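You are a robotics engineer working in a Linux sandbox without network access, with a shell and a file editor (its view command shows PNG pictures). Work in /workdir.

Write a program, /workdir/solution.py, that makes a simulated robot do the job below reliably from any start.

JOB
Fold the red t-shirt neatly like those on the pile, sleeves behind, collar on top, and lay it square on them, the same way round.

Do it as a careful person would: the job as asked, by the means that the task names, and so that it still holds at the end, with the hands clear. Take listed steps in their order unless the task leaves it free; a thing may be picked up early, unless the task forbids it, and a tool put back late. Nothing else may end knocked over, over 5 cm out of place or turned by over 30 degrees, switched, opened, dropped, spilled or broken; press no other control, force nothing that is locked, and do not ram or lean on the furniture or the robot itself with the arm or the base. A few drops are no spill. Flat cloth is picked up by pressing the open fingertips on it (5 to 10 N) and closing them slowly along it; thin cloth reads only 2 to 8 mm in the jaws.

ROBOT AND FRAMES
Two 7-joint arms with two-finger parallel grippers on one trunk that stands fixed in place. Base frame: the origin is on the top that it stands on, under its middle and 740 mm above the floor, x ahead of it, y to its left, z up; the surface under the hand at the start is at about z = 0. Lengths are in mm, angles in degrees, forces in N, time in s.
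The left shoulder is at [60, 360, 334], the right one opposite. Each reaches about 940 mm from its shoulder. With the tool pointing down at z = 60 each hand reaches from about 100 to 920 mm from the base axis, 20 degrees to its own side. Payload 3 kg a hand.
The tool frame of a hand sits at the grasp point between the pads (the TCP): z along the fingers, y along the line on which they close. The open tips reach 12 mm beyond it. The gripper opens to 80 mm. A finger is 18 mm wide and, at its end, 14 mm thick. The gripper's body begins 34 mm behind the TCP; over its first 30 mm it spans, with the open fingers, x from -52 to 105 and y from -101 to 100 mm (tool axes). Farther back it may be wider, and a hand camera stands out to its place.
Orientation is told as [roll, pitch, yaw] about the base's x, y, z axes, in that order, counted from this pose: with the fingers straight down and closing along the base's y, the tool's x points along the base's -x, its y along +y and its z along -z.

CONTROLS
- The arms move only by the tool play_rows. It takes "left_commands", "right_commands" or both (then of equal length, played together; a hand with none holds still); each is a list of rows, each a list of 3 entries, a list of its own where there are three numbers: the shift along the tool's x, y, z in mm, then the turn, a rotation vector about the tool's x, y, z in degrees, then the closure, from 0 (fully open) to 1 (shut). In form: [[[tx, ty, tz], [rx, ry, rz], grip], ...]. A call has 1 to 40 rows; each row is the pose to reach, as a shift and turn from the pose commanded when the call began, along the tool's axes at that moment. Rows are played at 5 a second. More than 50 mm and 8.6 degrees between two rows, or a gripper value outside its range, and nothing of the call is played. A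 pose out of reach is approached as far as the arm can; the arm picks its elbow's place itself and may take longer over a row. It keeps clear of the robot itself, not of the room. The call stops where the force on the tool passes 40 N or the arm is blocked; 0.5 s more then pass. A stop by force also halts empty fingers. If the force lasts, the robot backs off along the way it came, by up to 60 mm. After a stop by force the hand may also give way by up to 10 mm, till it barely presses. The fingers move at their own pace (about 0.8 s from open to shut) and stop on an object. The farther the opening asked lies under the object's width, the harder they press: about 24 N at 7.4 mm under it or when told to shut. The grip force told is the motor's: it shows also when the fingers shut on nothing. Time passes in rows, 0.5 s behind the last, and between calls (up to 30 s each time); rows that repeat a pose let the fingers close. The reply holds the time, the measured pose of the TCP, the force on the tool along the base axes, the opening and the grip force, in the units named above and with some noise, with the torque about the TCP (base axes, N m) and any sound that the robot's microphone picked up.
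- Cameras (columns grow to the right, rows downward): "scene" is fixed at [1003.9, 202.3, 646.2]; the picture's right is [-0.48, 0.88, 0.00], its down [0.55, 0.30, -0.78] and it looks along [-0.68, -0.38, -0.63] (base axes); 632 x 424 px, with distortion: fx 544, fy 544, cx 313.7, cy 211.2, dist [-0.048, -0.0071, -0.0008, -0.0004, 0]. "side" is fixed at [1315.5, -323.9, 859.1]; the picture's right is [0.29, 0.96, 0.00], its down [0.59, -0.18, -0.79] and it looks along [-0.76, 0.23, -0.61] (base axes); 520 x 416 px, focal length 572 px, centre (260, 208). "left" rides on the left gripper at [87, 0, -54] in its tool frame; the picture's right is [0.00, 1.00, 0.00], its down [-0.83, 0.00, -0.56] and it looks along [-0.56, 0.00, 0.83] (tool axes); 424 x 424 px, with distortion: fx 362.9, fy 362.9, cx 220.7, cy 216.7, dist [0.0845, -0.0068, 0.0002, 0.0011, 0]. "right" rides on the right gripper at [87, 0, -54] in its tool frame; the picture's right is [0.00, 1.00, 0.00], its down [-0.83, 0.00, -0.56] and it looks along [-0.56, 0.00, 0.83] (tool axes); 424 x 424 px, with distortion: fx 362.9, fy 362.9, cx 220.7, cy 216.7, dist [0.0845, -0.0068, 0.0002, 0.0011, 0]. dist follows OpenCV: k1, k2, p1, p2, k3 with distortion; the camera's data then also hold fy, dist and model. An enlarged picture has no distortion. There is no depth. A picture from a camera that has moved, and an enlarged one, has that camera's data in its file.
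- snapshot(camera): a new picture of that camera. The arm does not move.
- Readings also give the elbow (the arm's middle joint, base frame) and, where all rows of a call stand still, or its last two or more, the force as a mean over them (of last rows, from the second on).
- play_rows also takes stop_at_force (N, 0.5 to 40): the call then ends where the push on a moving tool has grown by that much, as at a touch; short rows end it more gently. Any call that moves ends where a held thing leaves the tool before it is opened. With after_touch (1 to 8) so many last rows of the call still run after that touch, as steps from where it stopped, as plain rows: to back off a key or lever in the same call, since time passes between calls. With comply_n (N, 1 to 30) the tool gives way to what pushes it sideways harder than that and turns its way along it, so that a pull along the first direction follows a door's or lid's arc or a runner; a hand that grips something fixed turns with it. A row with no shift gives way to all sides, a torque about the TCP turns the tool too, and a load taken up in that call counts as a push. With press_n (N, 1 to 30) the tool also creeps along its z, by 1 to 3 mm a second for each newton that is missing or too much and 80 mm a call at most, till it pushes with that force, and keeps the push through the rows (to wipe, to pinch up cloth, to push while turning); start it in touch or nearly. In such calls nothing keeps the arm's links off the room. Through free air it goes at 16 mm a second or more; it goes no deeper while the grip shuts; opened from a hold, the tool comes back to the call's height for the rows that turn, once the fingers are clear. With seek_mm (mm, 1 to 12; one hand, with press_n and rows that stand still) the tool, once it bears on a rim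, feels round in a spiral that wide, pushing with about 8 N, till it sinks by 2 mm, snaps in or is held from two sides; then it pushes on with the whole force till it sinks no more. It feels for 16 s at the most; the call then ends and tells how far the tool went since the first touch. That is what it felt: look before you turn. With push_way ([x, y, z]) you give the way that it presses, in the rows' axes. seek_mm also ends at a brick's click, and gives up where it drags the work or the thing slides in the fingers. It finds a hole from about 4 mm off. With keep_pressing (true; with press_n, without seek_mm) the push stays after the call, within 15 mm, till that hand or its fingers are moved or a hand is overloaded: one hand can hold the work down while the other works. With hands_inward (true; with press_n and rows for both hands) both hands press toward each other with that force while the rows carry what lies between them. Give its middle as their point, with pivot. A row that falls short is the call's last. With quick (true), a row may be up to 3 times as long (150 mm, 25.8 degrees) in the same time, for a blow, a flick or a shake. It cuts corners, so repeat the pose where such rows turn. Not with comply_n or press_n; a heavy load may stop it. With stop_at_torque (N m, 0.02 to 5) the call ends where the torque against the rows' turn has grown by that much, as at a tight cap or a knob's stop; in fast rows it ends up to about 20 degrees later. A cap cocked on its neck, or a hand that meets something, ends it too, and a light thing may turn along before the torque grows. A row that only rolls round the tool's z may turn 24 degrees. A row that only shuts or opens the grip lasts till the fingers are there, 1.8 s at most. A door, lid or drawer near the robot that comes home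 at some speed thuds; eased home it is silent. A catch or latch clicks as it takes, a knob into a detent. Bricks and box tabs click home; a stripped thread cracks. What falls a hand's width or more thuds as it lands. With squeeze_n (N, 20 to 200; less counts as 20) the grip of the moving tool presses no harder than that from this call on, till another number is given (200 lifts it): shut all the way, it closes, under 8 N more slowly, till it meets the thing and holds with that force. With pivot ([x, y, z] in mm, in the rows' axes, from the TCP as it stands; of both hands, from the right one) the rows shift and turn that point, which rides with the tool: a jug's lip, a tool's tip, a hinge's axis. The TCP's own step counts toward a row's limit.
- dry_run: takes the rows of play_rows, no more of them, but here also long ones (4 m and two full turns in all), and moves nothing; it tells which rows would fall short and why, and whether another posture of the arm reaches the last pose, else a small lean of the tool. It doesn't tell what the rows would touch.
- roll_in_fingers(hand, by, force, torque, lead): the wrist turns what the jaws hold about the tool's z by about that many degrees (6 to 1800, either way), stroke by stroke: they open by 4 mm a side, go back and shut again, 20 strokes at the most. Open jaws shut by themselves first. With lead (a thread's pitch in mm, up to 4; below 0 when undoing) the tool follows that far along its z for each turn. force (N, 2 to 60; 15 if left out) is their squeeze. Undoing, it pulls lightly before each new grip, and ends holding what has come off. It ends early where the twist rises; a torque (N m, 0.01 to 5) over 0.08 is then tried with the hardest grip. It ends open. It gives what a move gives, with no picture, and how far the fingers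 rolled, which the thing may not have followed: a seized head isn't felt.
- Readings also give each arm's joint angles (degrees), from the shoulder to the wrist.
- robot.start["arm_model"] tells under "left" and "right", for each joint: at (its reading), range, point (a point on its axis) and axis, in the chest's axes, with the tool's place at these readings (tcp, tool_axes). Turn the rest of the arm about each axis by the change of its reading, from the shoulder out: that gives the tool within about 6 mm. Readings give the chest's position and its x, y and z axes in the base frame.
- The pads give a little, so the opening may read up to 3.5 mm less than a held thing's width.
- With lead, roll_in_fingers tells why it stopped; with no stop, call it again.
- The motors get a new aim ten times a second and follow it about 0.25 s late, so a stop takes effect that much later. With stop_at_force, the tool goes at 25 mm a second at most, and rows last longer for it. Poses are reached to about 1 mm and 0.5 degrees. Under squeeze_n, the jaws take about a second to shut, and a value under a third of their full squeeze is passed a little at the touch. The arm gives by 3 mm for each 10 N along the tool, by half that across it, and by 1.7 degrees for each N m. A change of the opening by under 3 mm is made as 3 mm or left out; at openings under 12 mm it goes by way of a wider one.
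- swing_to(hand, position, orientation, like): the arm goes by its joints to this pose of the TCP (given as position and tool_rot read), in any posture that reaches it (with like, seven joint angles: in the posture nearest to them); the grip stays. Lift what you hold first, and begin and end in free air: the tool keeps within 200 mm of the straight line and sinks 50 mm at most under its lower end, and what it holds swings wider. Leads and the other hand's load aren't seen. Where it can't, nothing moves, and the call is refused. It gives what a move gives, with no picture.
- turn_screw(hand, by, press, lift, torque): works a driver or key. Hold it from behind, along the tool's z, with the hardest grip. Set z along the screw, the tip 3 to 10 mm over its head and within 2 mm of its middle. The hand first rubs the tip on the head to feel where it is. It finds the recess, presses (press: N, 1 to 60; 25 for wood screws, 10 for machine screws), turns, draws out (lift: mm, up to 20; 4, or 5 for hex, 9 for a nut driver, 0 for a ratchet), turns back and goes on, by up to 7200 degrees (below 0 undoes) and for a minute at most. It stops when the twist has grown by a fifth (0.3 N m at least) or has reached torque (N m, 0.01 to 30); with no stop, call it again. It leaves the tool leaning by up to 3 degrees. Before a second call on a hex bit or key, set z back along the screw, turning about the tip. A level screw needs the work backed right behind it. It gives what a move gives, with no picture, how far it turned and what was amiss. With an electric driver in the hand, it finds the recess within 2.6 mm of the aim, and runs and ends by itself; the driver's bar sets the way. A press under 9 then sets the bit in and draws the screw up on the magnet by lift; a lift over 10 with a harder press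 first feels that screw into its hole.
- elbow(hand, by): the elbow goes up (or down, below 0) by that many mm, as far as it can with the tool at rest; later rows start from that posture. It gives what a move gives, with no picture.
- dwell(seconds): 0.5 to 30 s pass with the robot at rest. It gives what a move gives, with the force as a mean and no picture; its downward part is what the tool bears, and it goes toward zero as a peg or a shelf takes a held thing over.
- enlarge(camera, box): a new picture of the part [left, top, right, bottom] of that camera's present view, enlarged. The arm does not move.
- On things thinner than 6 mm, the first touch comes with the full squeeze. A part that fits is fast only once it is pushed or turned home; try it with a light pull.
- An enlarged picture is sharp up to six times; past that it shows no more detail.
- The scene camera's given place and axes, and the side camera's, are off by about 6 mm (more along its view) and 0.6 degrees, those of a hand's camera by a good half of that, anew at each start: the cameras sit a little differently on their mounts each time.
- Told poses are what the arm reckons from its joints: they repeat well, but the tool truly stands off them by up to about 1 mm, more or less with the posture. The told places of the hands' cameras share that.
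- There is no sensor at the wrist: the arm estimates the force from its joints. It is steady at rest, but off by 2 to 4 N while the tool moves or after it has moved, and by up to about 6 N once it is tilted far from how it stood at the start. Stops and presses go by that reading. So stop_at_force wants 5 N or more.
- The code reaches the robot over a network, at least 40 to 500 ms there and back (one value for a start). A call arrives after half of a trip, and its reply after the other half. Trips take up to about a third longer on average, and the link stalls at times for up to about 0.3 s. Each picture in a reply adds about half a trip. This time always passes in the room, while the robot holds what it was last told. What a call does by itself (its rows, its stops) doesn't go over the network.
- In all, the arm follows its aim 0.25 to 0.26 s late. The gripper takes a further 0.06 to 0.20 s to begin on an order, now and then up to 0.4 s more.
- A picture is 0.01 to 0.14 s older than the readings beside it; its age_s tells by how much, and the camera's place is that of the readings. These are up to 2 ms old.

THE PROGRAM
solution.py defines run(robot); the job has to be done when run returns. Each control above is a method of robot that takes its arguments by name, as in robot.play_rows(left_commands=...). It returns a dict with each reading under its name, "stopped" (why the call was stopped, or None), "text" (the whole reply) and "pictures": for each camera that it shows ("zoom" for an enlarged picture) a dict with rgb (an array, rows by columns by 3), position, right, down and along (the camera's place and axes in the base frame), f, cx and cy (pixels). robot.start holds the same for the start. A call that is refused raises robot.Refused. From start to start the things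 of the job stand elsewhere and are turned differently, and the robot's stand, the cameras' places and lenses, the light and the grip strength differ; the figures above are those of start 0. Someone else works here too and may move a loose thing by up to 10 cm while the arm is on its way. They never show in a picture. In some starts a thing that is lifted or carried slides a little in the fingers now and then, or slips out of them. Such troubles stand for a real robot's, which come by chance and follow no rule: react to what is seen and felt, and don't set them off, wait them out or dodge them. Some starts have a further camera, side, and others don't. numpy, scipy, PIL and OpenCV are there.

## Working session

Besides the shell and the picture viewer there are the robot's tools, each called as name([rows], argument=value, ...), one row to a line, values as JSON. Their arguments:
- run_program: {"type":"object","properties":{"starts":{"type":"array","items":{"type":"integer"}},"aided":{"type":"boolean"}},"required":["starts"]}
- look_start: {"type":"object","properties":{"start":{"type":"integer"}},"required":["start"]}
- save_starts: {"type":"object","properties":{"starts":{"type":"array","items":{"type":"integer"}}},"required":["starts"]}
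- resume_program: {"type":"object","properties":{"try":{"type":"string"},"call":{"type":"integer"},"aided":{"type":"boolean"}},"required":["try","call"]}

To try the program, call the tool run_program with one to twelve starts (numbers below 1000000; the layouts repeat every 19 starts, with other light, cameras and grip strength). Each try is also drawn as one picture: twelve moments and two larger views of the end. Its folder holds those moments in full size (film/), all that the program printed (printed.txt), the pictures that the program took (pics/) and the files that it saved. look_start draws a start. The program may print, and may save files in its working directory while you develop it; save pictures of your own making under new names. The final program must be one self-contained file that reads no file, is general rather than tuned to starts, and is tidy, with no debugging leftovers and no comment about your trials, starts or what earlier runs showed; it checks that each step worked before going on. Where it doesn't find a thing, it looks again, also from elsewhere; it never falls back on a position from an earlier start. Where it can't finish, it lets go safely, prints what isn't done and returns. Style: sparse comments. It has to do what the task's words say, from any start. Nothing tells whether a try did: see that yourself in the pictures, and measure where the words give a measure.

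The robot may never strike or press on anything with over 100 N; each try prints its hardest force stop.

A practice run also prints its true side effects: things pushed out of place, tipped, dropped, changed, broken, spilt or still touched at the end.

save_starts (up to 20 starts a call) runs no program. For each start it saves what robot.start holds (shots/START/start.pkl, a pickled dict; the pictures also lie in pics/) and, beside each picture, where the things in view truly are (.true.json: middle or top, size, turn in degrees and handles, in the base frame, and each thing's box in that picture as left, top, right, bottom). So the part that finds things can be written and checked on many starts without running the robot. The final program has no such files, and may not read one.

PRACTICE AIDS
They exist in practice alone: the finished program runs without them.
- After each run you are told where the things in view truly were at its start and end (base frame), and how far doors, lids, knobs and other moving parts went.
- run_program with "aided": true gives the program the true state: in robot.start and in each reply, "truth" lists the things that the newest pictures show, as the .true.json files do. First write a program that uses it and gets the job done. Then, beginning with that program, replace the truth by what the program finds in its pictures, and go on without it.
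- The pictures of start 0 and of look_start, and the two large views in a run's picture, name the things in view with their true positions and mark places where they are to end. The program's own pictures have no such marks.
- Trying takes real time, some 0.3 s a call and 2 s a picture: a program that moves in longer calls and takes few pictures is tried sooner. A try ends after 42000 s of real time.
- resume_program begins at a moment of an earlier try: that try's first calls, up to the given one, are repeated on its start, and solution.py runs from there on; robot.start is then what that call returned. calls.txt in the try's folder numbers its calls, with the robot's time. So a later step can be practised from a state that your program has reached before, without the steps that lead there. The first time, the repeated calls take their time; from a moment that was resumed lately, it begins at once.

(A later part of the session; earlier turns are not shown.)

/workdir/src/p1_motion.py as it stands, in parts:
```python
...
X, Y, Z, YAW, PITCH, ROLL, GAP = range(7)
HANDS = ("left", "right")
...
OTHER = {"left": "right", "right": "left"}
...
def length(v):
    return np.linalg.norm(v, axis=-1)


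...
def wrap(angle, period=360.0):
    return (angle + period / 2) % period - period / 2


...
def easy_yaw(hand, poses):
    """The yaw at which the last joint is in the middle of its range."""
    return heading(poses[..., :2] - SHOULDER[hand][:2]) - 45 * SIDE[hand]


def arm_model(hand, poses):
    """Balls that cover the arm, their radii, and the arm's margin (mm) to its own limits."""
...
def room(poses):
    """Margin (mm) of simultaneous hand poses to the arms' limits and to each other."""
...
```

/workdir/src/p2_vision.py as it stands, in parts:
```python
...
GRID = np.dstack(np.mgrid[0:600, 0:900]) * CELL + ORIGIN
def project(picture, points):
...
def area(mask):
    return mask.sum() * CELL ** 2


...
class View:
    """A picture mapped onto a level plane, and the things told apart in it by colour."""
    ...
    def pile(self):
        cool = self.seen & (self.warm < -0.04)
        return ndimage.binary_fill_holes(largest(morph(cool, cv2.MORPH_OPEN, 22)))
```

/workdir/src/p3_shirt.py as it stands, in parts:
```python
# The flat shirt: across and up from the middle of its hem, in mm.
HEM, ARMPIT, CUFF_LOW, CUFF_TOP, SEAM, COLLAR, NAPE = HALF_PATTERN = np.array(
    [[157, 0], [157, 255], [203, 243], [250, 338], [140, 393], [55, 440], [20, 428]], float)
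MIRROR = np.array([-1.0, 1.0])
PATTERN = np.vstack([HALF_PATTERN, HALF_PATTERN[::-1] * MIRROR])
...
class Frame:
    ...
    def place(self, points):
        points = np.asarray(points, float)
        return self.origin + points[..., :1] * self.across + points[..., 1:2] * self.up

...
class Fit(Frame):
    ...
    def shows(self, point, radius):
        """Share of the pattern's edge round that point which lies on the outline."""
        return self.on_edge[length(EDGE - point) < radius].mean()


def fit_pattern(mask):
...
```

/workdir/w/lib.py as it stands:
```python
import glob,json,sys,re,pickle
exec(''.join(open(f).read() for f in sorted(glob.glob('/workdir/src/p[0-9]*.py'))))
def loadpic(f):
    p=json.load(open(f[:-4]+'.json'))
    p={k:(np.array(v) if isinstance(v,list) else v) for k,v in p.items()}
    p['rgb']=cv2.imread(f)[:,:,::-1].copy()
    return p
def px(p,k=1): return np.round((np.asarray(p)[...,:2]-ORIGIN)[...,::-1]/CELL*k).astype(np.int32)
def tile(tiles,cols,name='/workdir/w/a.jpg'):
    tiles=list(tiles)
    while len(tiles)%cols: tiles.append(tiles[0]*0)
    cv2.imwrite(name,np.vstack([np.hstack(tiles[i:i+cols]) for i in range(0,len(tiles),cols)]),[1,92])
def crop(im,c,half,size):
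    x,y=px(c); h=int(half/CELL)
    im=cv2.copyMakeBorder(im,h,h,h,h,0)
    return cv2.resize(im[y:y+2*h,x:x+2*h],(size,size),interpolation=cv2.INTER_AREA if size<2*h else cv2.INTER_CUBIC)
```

View /workdir/w/a.jpg

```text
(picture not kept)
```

```bash
cd /workdir; cat > w/t2.py <<'E'
exec(open('/workdir/w/lib.py').read())
st=pickle.load(open('shots/0/start.pkl','rb'))
m=st['arm_model']['right']
print(m if not isinstance(m,dict) else {k:v for k,v in m.items()})
for s,n,h in [(8,66,'right'),(1,80,'left'),(1,113,'left'),(3,62,'left'),(11,55,'left'),(11,67,'left'),(5,124,'right'),(1,110,'right'),(6,92,'left'),(10,42,'left'),(10,32,'left'),(6,111,'left'),(4,108,'left'),(4,121,'right'),(2,42,'left')]:
    for l in open(f'runs/005_start{s}/full.jsonl'):
        r=json.loads(l)
        if r['n']==n:
            P={k:np.array([*r[k+'_position'],*r[k+'_tool_rot'][::-1],0]) for k in HANDS}
            for k in HANDS: P[k][YAW]=easy_yaw(k,P[k])+wrap(P[k][YAW]-easy_yaw(k,P[k]))
            b,_,mg=arm_model(h,P[h])
            print(s,n,h[0],np.round(P[h][:5]).astype(int),'q',np.round(r[h+'_joint angles']).astype(int),'elb',r[h+'_elbow'],'model',np.round(b[0]).astype(int),round(float(mg)),round(float(room(P))),'other',np.round(P[OTHER[h]][:4]).astype(int),r[OTHER[h]+'_elbow'])
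E
python3 w/t2.py; sed -n 20,75p runs/005_start0/log.txt | cut -c1-150
```

```text
{'at': [3.11, -4.17, 1.09, 123.79, 0.08, 60.38, 4.17], 'range': [[-164.0, 164.0], [-99.0, 99.0], [-164.0, 164.0], [6.0, 174.0], [-164.0, 164.0], [-33.0, 179.0], [-209.0, 119.0]], 'point': [[60.0, -360.0, 0.0], [60.0, -360.0, 0.0], [37.1, -361.2, 315.2], [119.1, -355.2, 321.2], [492.7, -327.9, 203.1], [492.7, -327.9, 203.1], [580.5, -321.5, 96.2]], 'axis': [[0.0, 0.0, 1.0], [-0.0543, 0.9985, 0.0], [-0.0726, -0.004, 0.9974], [-0.0733, 0.9973, -0.0014], [0.8671, 0.0631, -0.4942], [-0.0726, 0.9974, -0.0002], [0.0001, -0.0002, -1.0]], 'slides': [False, False, False, False, False, False, False], 'tcp': [580.5, -321.5, -3.8], 'tool_axes': [[-1.0, 0.0001, -0.0001], [0.0001, 1.0, -0.0002], [0.0001, -0.0002, -1.0]]}
8 66 r [ 298 -226   54   97    0] q [ -5   5  21 174 -45   2 -37] elb [166.2, -340.1, 642.0] model [ 147 -311  645] -22 -22 other [262  51  71 -83] [148.0, 273.1, 636.1]
1 80 l [231 172  92 -75   0] q [-11 -63  93 174  90  63 -79] elb [-204.0, 226.0, 473.0] model [ 68 351 660] -50 -50 other [ 316 -147   99  105] [114.2, -325.0, 653.9]
1 113 l [263 221  73 -75   0] q [-28 -43  95 174  88  43 -94] elb [-97.0, 181.9, 559.1] model [ 99 333 657] -52 -52 other [ 349 -100   92  106] [130.0, -275.1, 641.9]
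3 62 l [285 178  65 -22   0] q [-17   2  50 174 -19   5  30] elb [140.9, 319.0, 647.9] model [129 304 648] -9 -9 other [657  24  72 158] [288.9, -182.0, 485.0]
11 55 l [320 258 106 -90   0] q [ 69 -21 -65 174 -53  25 -34] elb [101.2, 463.0, 641.0] model [ 69 357 660] -27 -27 other [ 316 -214   84   90] [98.1, -308.0, 654.0]
11 67 l [313 246 118 -90   1] q [ 71 -28 -63 174 -55  32 -30] elb [92.0, 492.1, 630.9] model [ 46 366 660] -29 -29 other [ 314 -211  109   88] [40.0, -295.8, 653.8]
5 124 r [ 266 -163   61   98    0] q [  2   3  34 174 -26   4 -36] elb [143.9, -312.1, 646.1] model [ 127 -296  647] -13 -13 other [228 115  71 -83] [107.0, 292.1, 649.8]
1 110 r [726   3 388 106   0] q [ 35  55 -22  27  18  99 -80] elb [325.0, -212.1, 454.1] model [ 324 -216  461] -14 -14 other [653 322 390 -75] [188.0, 207.0, 592.1]
6 92 l [ 704    8  443 -106    0] q [ 31  50 -10  25   8 105 -78] elb [318.9, 218.0, 471.9] model [316 220 480] -14 -14 other [ 637 -265  446   74] [166.9, -360.2, 643.0]
10 42 l [ 166 -197  110  -65    0] q [ 52  26  26 123 -19  36  28] elb [156.0, 176.0, 587.1] model [ 98 164 593] 18 18 other [ 431 -495  264   25] [34.1, -323.0, 657.1]
10 32 l [ 109 -175  441  -73    0] q [ 49  -6  34 108   3  77  10] elb [49.2, 302.0, 655.0] model [ 65 304 656] 18 18 other [ 429 -500  260   25] [34.9, -322.8, 658.1]
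6 111 l [ 430 -121  473 -131   28] q [  8  55 101  76 -79 128 -49] elb [296.0, 245.0, 528.0] model [133 222 621] 65 65 other [ 454 -469  236   31] [115.0, -175.9, 598.0]
4 108 l [146  72 384 -60   0] q [ 164   96 -135  145   54  120  -49] elb [-231.0, 214.2, 358.1] model [  8 533 606] 27 27 other [ 287 -170  362  120] [-137.9, -394.0, 592.0]
4 121 r [194 121 171  62   0] q [ 28  10  46 137 -12  37  21] elb [128.9, -257.0, 635.9] model [  92 -246  639] 59 59 other [429 499 260 -25] [129.0, 142.9, 568.0]
2 42 l [413  93 179 -97   0] q [ 23  -3  14 148   2  35 -62] elb [111.0, 315.9, 654.0] model [114 320 654] 139 11 other [476 -23 100  17] [227.0, -272.1, 601.0]
== look 5 hang 0.37 67.0
choose [317, 159] 112.5 [25, 25]
carry margin 39 {'right': [[396, -199, 14, 19], [317, 159, 22, 22]]}
 #27 travel n12 R724 t44.4 l[430, 500] z259.9 w79.9 F-0 r[396, -199] z105.3 w32.9 F1 
 #28 pinch n6 R741 t46.1 r[397, -199] z23.2 w32.9 F1 
 #29 pinch n3 R801 t48.3 r[397, -199] z16.6 w32.2 F0 
 #30 pinch n3 R838 t49.5 r[397, -199] z14.7 w32.2 F2 
 #31 pinch n3 R865 t50.4 r[398, -198] z14.6 w31.8 F4 !!['stopped in row 2 (right hand): the force on the tool passed its limit at 52 N (the readings a
 #32 pinch n8 R962 t53.1 r[397, -198] z24.3 w2.6 F-2 
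 #33 carry n14 R1072 t56.5 r[532, -366] z551.0 w2.6 F-2 
 #34 carry n5 R1120 t58.2 r[533, -366] z550.9 w2.6 F-2 
 #35 carry n20 R1283 t62.8 r[318, 158] z19.7 w2.6 F1 
 #36 let_go n8 R1344 t65.4 r[319, 159] z96.0 w33.7 F-2 
 #37 travel n14 R1352 t68.8 l[430, 500] z260.0 w79.9 F0 r[415, 14] z553.9 w79.2 F-2 
== look 6 shoulders140_True 0.49 40.0
choose [559, -142] -37.5 [25, 25, 23]
carry margin 31 {'right': [[402, -207, 14, 107], [474, -253, 22, 52]], 'left': [[321, 61, 14, -73], [644, -31, 22, -127]]}
 #43 travel n13 R1376 t75.7 l[320, 62] z104.1 w32.6 F0 r[402, -207] z105.9 w32.6 F1 
 #44 pinch n6 R1422 t78.1 l[321, 61] z23.6 w32.6 F1 r[403, -208] z22.6 w30.0 F0 
 #45 pinch n3 R1491 t79.9 l[321, 61] z19.1 w32.2 F1 r[403, -207] z17.3 w32.6 F6 
 #46 pinch n3 R1536 t81.1 l[321, 61] z15.8 w32.6 F4 r[403, -207] z17.0 w32.6 F6 
 #47 pinch n3 R1587 t82.2 l[321, 61] z15.0 w32.2 F12 r[403, -207] z16.8 w32.6 F7 
 #48 pinch n8 R1882 t90.0 l[321, 61] z22.1 w4.1 F1 r[402, -207] z23.0 w3.3 F-2 
 #49 carry n14 R1970 t93.3 l[316, 220] z404.9 w4.1 F-0 r[145, 0] z402.9 w3.3 F-2 
 #50 carry n5 R2012 t94.9 l[316, 220] z404.4 w4.1 F0 r[145, 0] z402.9 w3.3 F-1 
 #51 carry n16 R2125 t99.2 l[644, -30] z21.0 w4.1 F1 r[474, -255] z24.0 w3.3 F-0 
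 #52 let_go n8 R2180 t101.8 l[644, -30] z97.5 w34.0 F0 r[474, -255] z100.1 w34.4 F-1 
 #53 travel n14 R2190 t105.2 l[378, -121] z553.7 w79.9 F0 r[429, -501] z261.0 w79.5 F-1 
== look 7 hem_False 0.79 34.0
choose [260, -4] -180.0 [11, 25, 25]
carry margin 11 {'right': [[221, -80, 14, 57], [260, -144, 22, 90]], 'left': [[372, 156, 14, -123], [260, 136, 22, -90]]}
 #59 travel n14 R2215 t111.8 l[371, 156] z105.4 w32.9 F1 r[222, -80] z102.4 w32.6 F1 
 #60 pinch n6 R2242 t114.1 l[372, 156] z23.0 w31.8 F0 r[221, -80] z23.6 w32.6 F1 
 #61 pinch n3 R2265 t115.3 l[372, 155] z16.7 w31.8 F0 r[221, -80] z18.7 w32.6 F1 
 #62 pinch n3 R2288 t116.5 l[372, 155] z13.9 w31.4 F9 r[221, -80] z14.8 w32.6 F4 
 #63 pinch n3 R2309 t117.7 l[372, 155] z13.9 w31.4 F8 r[221, -80] z14.6 w32.2 F7 
 #64 pinch n8 R2391 t121.3 l[372, 156] z20.7 w2.6 F0 r[221, -80] z22.0 w3.7 F-1 
 #65 carry n18 R2513 t125.7 l[722, 135] z450.3 w2.6 F-0 r[721, -145] z453.4 w3.7 F-2 
 #66 carry n5 R2570 t127.5 l[722, 135] z451.2 w2.6 F-0 r[720, -144] z453.3 w3.7 F-0 
 #67 carry n18 R2700 t132.2 l[260, 137] z21.8 w2.6 F1 r[262, -144] z20.9 w3.7 F2 
 #68 let_go n8 R2781 t136.2 l[260, 137] z98.3 w33.7 F0 r[262, -144] z96.8 w33.7 F-2 
 #69 travel n13 R2791 t139.4 l[382, -86] z553.4 w79.5 F1 r[429, -500] z262.1 w79.9 F0 
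== look 8 shoulders140_False 0.91 29.0
choose [559, -126] -37.5 [25, 25, 23]
carry margin 25 {'left': [[608, 136, 14, -91], [644, -15, 22, -128]], 'right': [[605, -144, 14, 89], [474, -237, 22, 52]]}
 #75 travel n14 R2814 t146.1 l[608, 138] z104.5 w32.6 F1 r[606, -144] z103.9 w32.2 F-0 
 #76 pinch n6 R2847 t148.4 l[608, 137] z22.3 w31.8 F0 r[604, -145] z23.3 w32.2 F2 
 #77 pinch n3 R2874 t149.6 l[608, 137] z15.2 w31.8 F1 r[604, -144] z18.0 w32.2 F3 
 #78 pinch n3 R2897 t150.8 l[609, 136] z13.7 w31.8 F9 r[605, -144] z16.6 w32.2 F7 
 #79 pinch n8 R3061 t158.6 l[607, 137] z19.5 w3.7 F-0 r[605, -145] z24.1 w4.1 F-1 
 #80 carry n17 R3160 t162.6 l[317, 236] z405.4 w3.7 F-1 r[145, 18] z402.0 w4.1 F-1 
 #81 carry n5 R3196 t164.2 l[316, 236] z405.5 w3.7 F-0 r[145, 17] z402.7 w4.1 F-1 
 #82 carry n16 R3284 t168.4 l[644, -14] z20.6 w3.7 F-0 r[474, -239] z22.9 w4.1 F-2 
 #83 let_go n8 R3320 t171.0 l[644, -15] z96.6 w33.7 F0 r[474, -238] z99.0 w34.0 F-1 
 #84 travel n14 R3329 t174.4 l[379, -105] z554.5 w79.5 F1 r[429, -499] z260.9 w79.9 F-2 
== look 9 shoulders140_False 0.92 25.0
```

```bash
cd /workdir; cat >> w/lib.py <<'E'
def look(run,s,k): return pickle.load(open(f'/workdir/runs/{run}_start{s}/o{k:02d}.pkl','rb'))
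def ortho(pics,g,z=4.0):
    g=np.dstack([g,np.full(g.shape[:2],z)]); im=None
    for p in pics:
        uv=np.nan_to_num(project(p,g),nan=-9).astype(np.float32)-.5
        r=cv2.remap(np.ascontiguousarray(p['rgb']),uv[...,0],uv[...,1],cv2.INTER_CUBIC)
        ok=(uv>1).all(-1)&(uv[...,0]<p['rgb'].shape[1]-2)&(uv[...,1]<p['rgb'].shape[0]-2)
        if im is None: im=r
        else: im[ok]=r[ok]
    return im[:,:,::-1].copy()
E
cat > w/t1.py <<'E'
exec(open('/workdir/w/lib.py').read())
T=[]
for s,k in [(0,8),(5,10),(6,7),(7,7),(1,9)]:
    o=look('005',s,k); v=View(o['pic']); f=fit_pattern(v.shirt)[0]
    yy,xx=np.mgrid[0:520,0:600]
    im=ortho([o['pic']]+o['zooms'],f.place(np.dstack([xx-300.,480.-yy])))
    im=np.clip(im*1.3,0,255).astype(np.uint8)
    cv2.polylines(im,[np.round(PATTERN*[1,-1]+[300,480]).astype(np.int32)],True,(0,255,0),1)
    T.append(im)
o=look('005',0,2); v=View(o['pic'],42); c=GRID[v.pile()].mean(0)
yy,xx=np.mgrid[0:520,0:600]
T.append(ortho([o['pic']],np.dstack([yy-260,xx-300])*0.6+c,42))
tile(T,3)
E
python3 w/t1.py; grep -h -o 'dry_run\|elbow(\|swing_to' runs/*/calls.txt | sort | uniq -c
```

```text
(no output)
```

View /workdir/w/a.jpg

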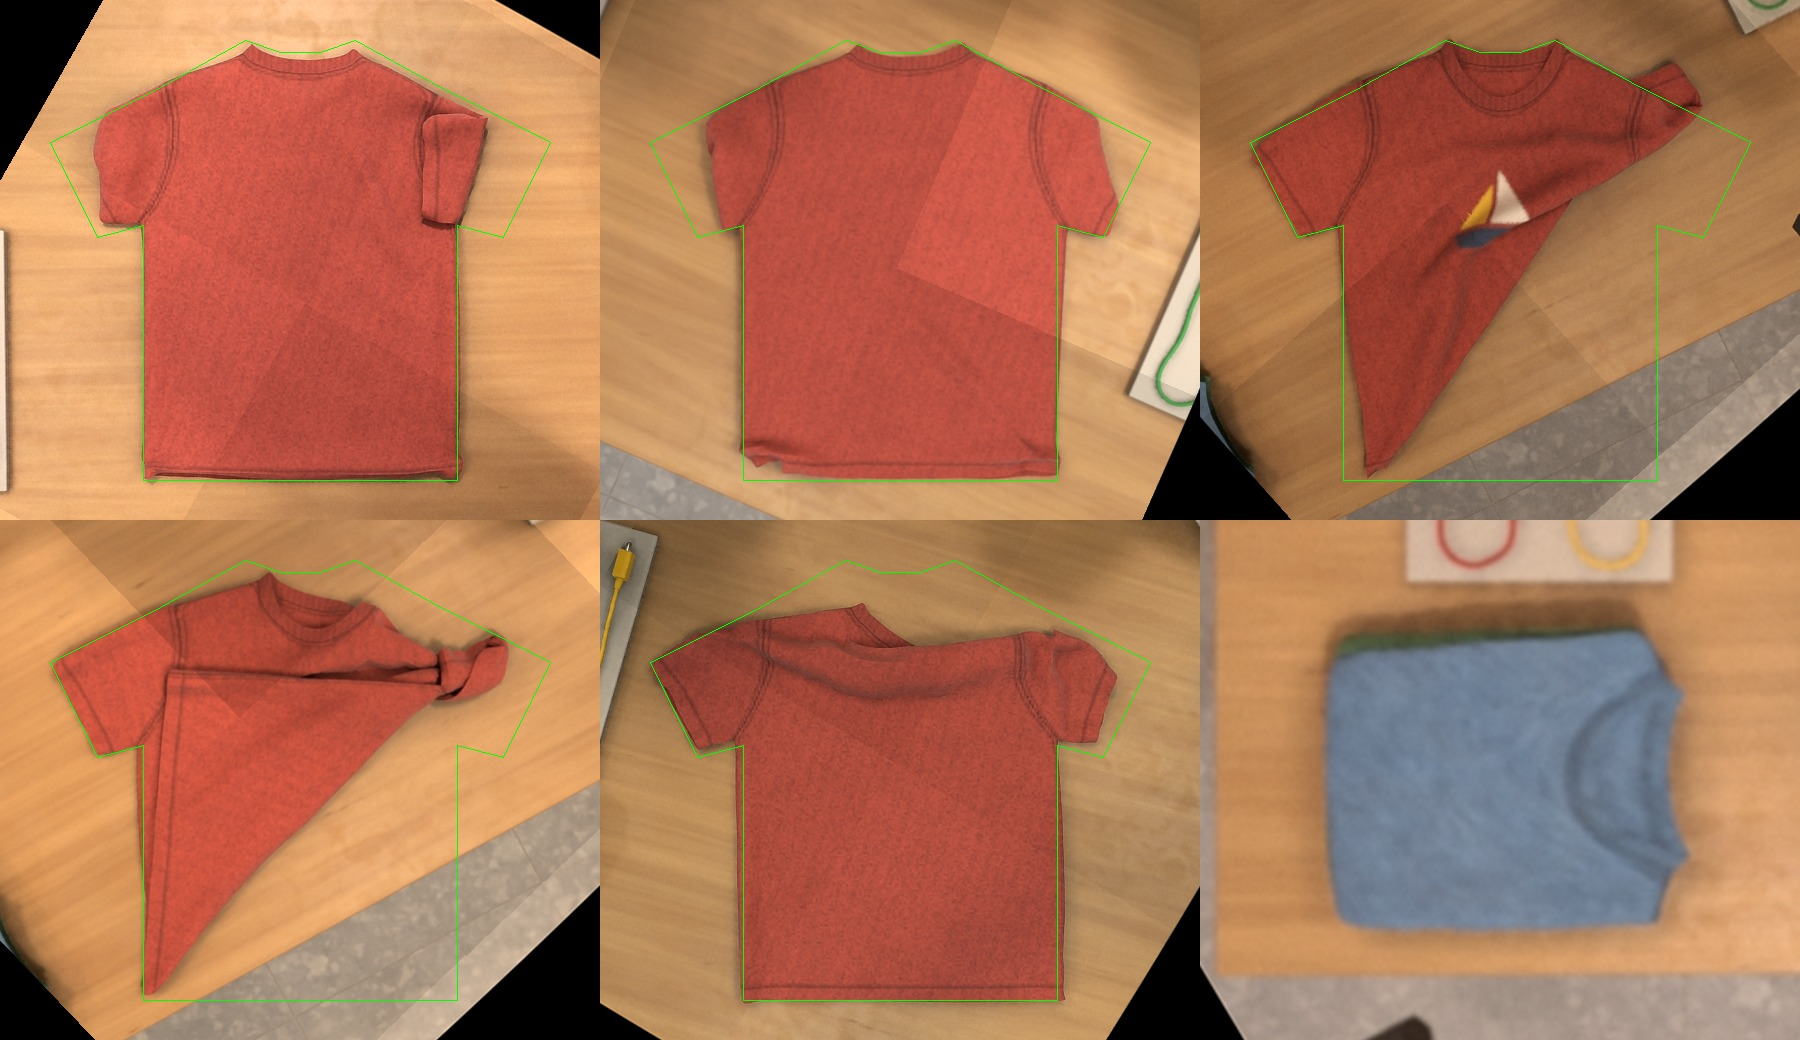

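```bash
cd /workdir; python3 - <<'E'
import re
s=open('src/p3_shirt.py').read()
s=s.replace("""HEM, ARMPIT, CUFF_LOW, CUFF_TOP, SEAM, COLLAR, NAPE = HALF_PATTERN = np.array(
    [[157, 0], [157, 255], [203, 243], [250, 338], [140, 393], [55, 440], [20, 428]], float)""","""HEM, ARMPIT, CUFF_LOW, CUFF_TOP, SEAM, NECK, COLLAR, NAPE = HALF_PATTERN = np.array(
    [[158, 0], [159, 255], [204, 243], [249, 340], [137, 401], [63, 429], [52, 437], [20, 427]], float)""")
open('src/p3_shirt.py','w').write(s)
E
cat > w/t3.py <<'E'
exec(open('/workdir/w/lib.py').read())
A=cv2.contourArea(PATTERN.astype(np.float32))
for s in range(12):
  for k in range(5,12):
    try: o=look('005',s,k)
    except: continue
    if (s==10 and k>6) or (s==11 and k>7) or (s,k) in((8,8),(9,7),(3,7)): continue
    v=View(o['pic']); fits=fit_pattern(v.shirt); t=o['truth']; oc=np.array(t['own_corners'])[:,:2]; neck=np.array(t['neck'][:2])
    out=f"{s} {k} open{area(v.shirt)/A:.2f} best{fits[0].score:.2f}"
    for f in fits:
        c=[f.shows(HEM*m,60) for m in (1,MIRROR)]; e=f.shows([0,0],100)
        if min(c)>0.35 and e>0.5:
            out+=f" | HEM {f.score:.2f} c{c[0]:.1f},{c[1]:.1f} e{e:.1f} {'TRUE' if length(f.origin-oc[:2].mean(0))<25 and length(oc[0]-oc[1])>270 else 'false'}"; break
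    for f in fits:
        c=[f.shows(SEAM*m,50) for m in (1,MIRROR)]; e=f.shows([0,430],70)
        if min(c)>0.5 and e>0.4:
            out+=f" | TOP {f.score:.2f} c{c[0]:.1f},{c[1]:.1f} e{e:.1f} {'TRUE' if length(f.place([0,425])-neck)<35 else 'false'}"; break
    print(out)
E
python3 w/t3.py; for s in 0 1 3 4 5 6 7 8 9; do echo -n "$s: "; awk '/== look/{printf " | %s %s",$3,$4} /pinch n8/{for(i=1;i<=NF;i++) if($i~/^w/) printf " %s",$i}' runs/005_start$s/log.txt | cut -c40-; echo; done
```

```text
0 5 open0.36 best0.20 | TOP 0.19 c0.6,1.0 e0.7 false
0 6 open0.47 best0.31 | TOP 0.31 c1.0,1.0 e0.9 TRUE
0 7 open0.79 best0.48 | HEM 0.48 c0.9,1.0 e1.0 TRUE
0 8 open0.91 best0.56 | HEM 0.56 c1.0,1.0 e1.0 TRUE | TOP 0.54 c0.6,1.0 e1.0 TRUE
0 9 open0.92 best0.49 | HEM 0.49 c0.7,1.0 e1.0 TRUE | TOP 0.49 c0.6,1.0 e0.9 TRUE
0 10 open0.83 best0.47 | HEM 0.47 c0.9,1.0 e1.0 TRUE
0 11 open0.93 best0.49 | HEM 0.48 c0.7,0.9 e1.0 TRUE | TOP 0.49 c1.0,1.0 e0.9 TRUE
1 5 open0.28 best0.18
1 6 open0.33 best0.18 | HEM 0.13 c0.4,0.5 e1.0 false | TOP 0.15 c0.8,0.7 e0.6 false
1 7 open0.38 best0.20 | HEM 0.20 c1.0,0.5 e0.7 TRUE
1 8 open0.80 best0.36 | HEM 0.27 c0.5,0.9 e1.0 false | TOP 0.36 c0.7,1.0 e1.0 TRUE
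1 9 open0.88 best0.52 | HEM 0.52 c1.0,1.0 e1.0 TRUE
1 10 open0.94 best0.47 | HEM 0.46 c0.9,0.5 e1.0 TRUE | TOP 0.47 c1.0,1.0 e0.9 TRUE
1 11 open0.87 best0.49 | HEM 0.49 c0.9,1.0 e1.0 TRUE
2 5 open0.28 best0.17 | TOP 0.16 c0.6,0.6 e0.7 false
2 6 open0.33 best0.21 | HEM 0.15 c0.5,0.5 e1.0 false | TOP 0.15 c0.6,0.8 e0.9 false
3 5 open0.30 best0.15 | HEM 0.11 c0.4,0.4 e0.7 false
3 6 open0.35 best0.19 | HEM 0.19 c0.9,0.5 e1.0 false
3 8 open0.54 best0.29 | HEM 0.21 c0.9,0.5 e0.5 false | TOP 0.16 c0.8,0.8 e0.9 false
3 9 open0.35 best0.19 | HEM 0.17 c0.5,0.6 e1.0 false
3 10 open0.61 best0.34 | HEM 0.19 c0.6,0.5 e1.0 false | TOP 0.31 c1.0,0.6 e0.7 TRUE
3 11 open0.36 best0.19 | HEM 0.19 c0.8,0.7 e1.0 false
4 5 open0.21 best0.11
4 6 open0.37 best0.18 | HEM 0.18 c0.9,0.5 e1.0 false | TOP 0.15 c0.9,0.8 e0.8 false
4 7 open0.50 best0.22 | HEM 0.22 c0.5,1.0 e0.6 false | TOP 0.15 c0.6,0.6 e0.9 false
4 8 open0.41 best0.25 | HEM 0.25 c0.5,1.0 e1.0 TRUE
4 9 open0.82 best0.35 | HEM 0.30 c1.0,0.5 e1.0 false | TOP 0.35 c1.0,1.0 e1.0 TRUE
4 10 open0.83 best0.46 | HEM 0.46 c1.0,0.9 e1.0 TRUE
4 11 open0.65 best0.26 | HEM 0.26 c0.5,0.5 e1.0 false
5 5 open0.21 best0.11
5 6 open0.39 best0.22 | HEM 0.17 c0.5,0.7 e0.8 false
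5 7 open0.43 best0.19 | HEM 0.18 c0.5,1.0 e0.9 false
5 8 open0.54 best0.26 | HEM 0.19 c1.0,0.5 e0.7 false
5 9 open0.90 best0.54 | HEM 0.54 c1.0,0.9 e0.9 TRUE
5 10 open0.93 best0.59 | HEM 0.59 c0.9,0.4 e1.0 TRUE | TOP 0.59 c1.0,1.0 e1.0 TRUE
5 11 open0.86 best0.42 | HEM 0.42 c1.0,0.9 e1.0 TRUE
6 5 open0.31 best0.15 | HEM 0.15 c0.5,0.5 e0.6 false
6 6 open0.31 best0.18 | HEM 0.18 c0.9,0.5 e1.0 false
6 7 open0.58 best0.34 | HEM 0.20 c0.4,0.9 e0.5 false | TOP 0.20 c0.9,0.8 e1.0 false
6 8 open0.55 best0.28 | HEM 0.20 c0.5,0.5 e1.0 false | TOP 0.28 c1.0,1.0 e1.0 TRUE
6 9 open0.91 best0.51 | HEM 0.51 c0.9,1.0 e1.0 TRUE
6 10 open0.92 best0.51 | TOP 0.51 c1.0,1.0 e1.0 TRUE
6 11 open0.95 best0.56 | HEM 0.56 c1.0,0.6 e1.0 TRUE | TOP 0.56 c1.0,0.8 e1.0 TRUE
7 5 open0.31 best0.18
7 6 open0.41 best0.17 | HEM 0.16 c0.5,0.7 e1.0 false | TOP 0.12 c0.6,1.0 e0.5 false
7 7 open0.54 best0.27 | HEM 0.21 c0.6,0.5 e1.0 false | TOP 0.16 c1.0,0.7 e0.9 false
7 8 open0.32 best0.17 | HEM 0.17 c0.5,0.5 e1.0 false
7 9 open0.36 best0.22 | HEM 0.19 c0.6,0.5 e1.0 false
7 10 open0.37 best0.20 | HEM 0.18 c0.5,0.5 e1.0 false
7 11 open0.29 best0.20 | TOP 0.20 c0.8,0.8 e0.7 false
8 5 open0.30 best0.14 | HEM 0.13 c0.5,0.5 e0.6 false | TOP 0.13 c0.8,0.8 e0.6 TRUE
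8 6 open0.35 best0.18 | HEM 0.15 c0.5,0.9 e0.7 false
8 7 open0.40 best0.26 | HEM 0.26 c0.6,0.6 e0.8 TRUE
9 5 open0.42 best0.25 | HEM 0.22 c0.5,0.7 e1.0 false | TOP 0.25 c1.0,1.0 e0.6 TRUE
9 6 open0.94 best0.56 | HEM 0.56 c0.9,1.0 e1.0 TRUE
10 5 open0.30 best0.21 | TOP 0.21 c0.8,0.9 e0.9 false
10 6 open0.37 best0.17 | HEM 0.13 c0.4,0.5 e0.6 false
11 5 open0.20 best0.10
11 6 open0.35 best0.22 | HEM 0.22 c0.4,0.9 e1.0 false
11 7 open0.53 best0.28 | HEM 0.28 c0.5,0.9 e1.0 false
0: ang w1.9 | 5 hang w2.6 | 6 shoulders140_True w4.1 w3.3 | 7 hem_False w2.6 w3.7 | 8 shoulders140_False w3.7 w4.1 | 9 shoulders140_False w3.7 w5.2 | 10 hem_False w4.4 w4.1 | 11 shoulders140_False w4.4 w3.3

1: ang w3.3 | 5 hang w2.6 | 6 ends w3.6 w3.3 | 7 hem_True w3.6 w2.6 | 8 shoulders165_False w4.6 w3.0 | 9 hem_False w3.6 w3.3 | 10 shoulders165_False w3.6 w4.0 | 11 hem_False w3.0 w3.0

3: ang w2.0 | 5 hang w4.0 | 6 ends w0.0 w3.8 | 7 ends w3.6 w4.4 | 8 hang w3.8 | 9 ends w4.8 w4.0 | 10 hang w3.8 | 11 ends w4.4 w4.4

4: ang w0.0 | 5 hang w6.5 | 6 hang w3.7 | 7 ends w3.1 w3.4 | 8 hem_True w2.4 w2.7 | 9 shoulders165_False w3.1 w4.4 | 10 hem_False w2.4 w3.4 | 11 hang w3.1

5: ang w0.0 | 5 hang w4.7 | 6 hang w4.3 | 7 ends w4.3 w3.1 | 8 hem_True w4.0 w1.9 | 9 hem_False w3.4 w3.7 | 10 shoulders190_False w4.3 w3.7 | 11 hem_False w2.5 w3.1

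6: ang w4.1 | 5 hang w5.2 | 6 ends w3.5 w3.4 | 7 hang w4.3 | 8 shoulders140_False w4.1 w3.5 | 9 hem_False w3.0 w2.9 | 10 shoulders140_False w3.6 w3.5 | 11 flat

7: ang w3.2 | 5 hang w3.4 | 6 ends w4.9 w3.2 | 7 hang w3.9 | 8 ends w6.0 w4.2 | 9 hem_True w0.0 w3.6 | 10 hang w7.0 | 11 hang w3.7

8: ang w3.6 | 5 hang w4.1 | 6 ends w6.8 w3.6 | 7 hem_False w2.9 w2.5 | 8 hang

9: ang w2.1 | 5 shoulders140_False w2.7 w3.9 | 6 hem_False w2.4 w3.6 | 7 hang
```

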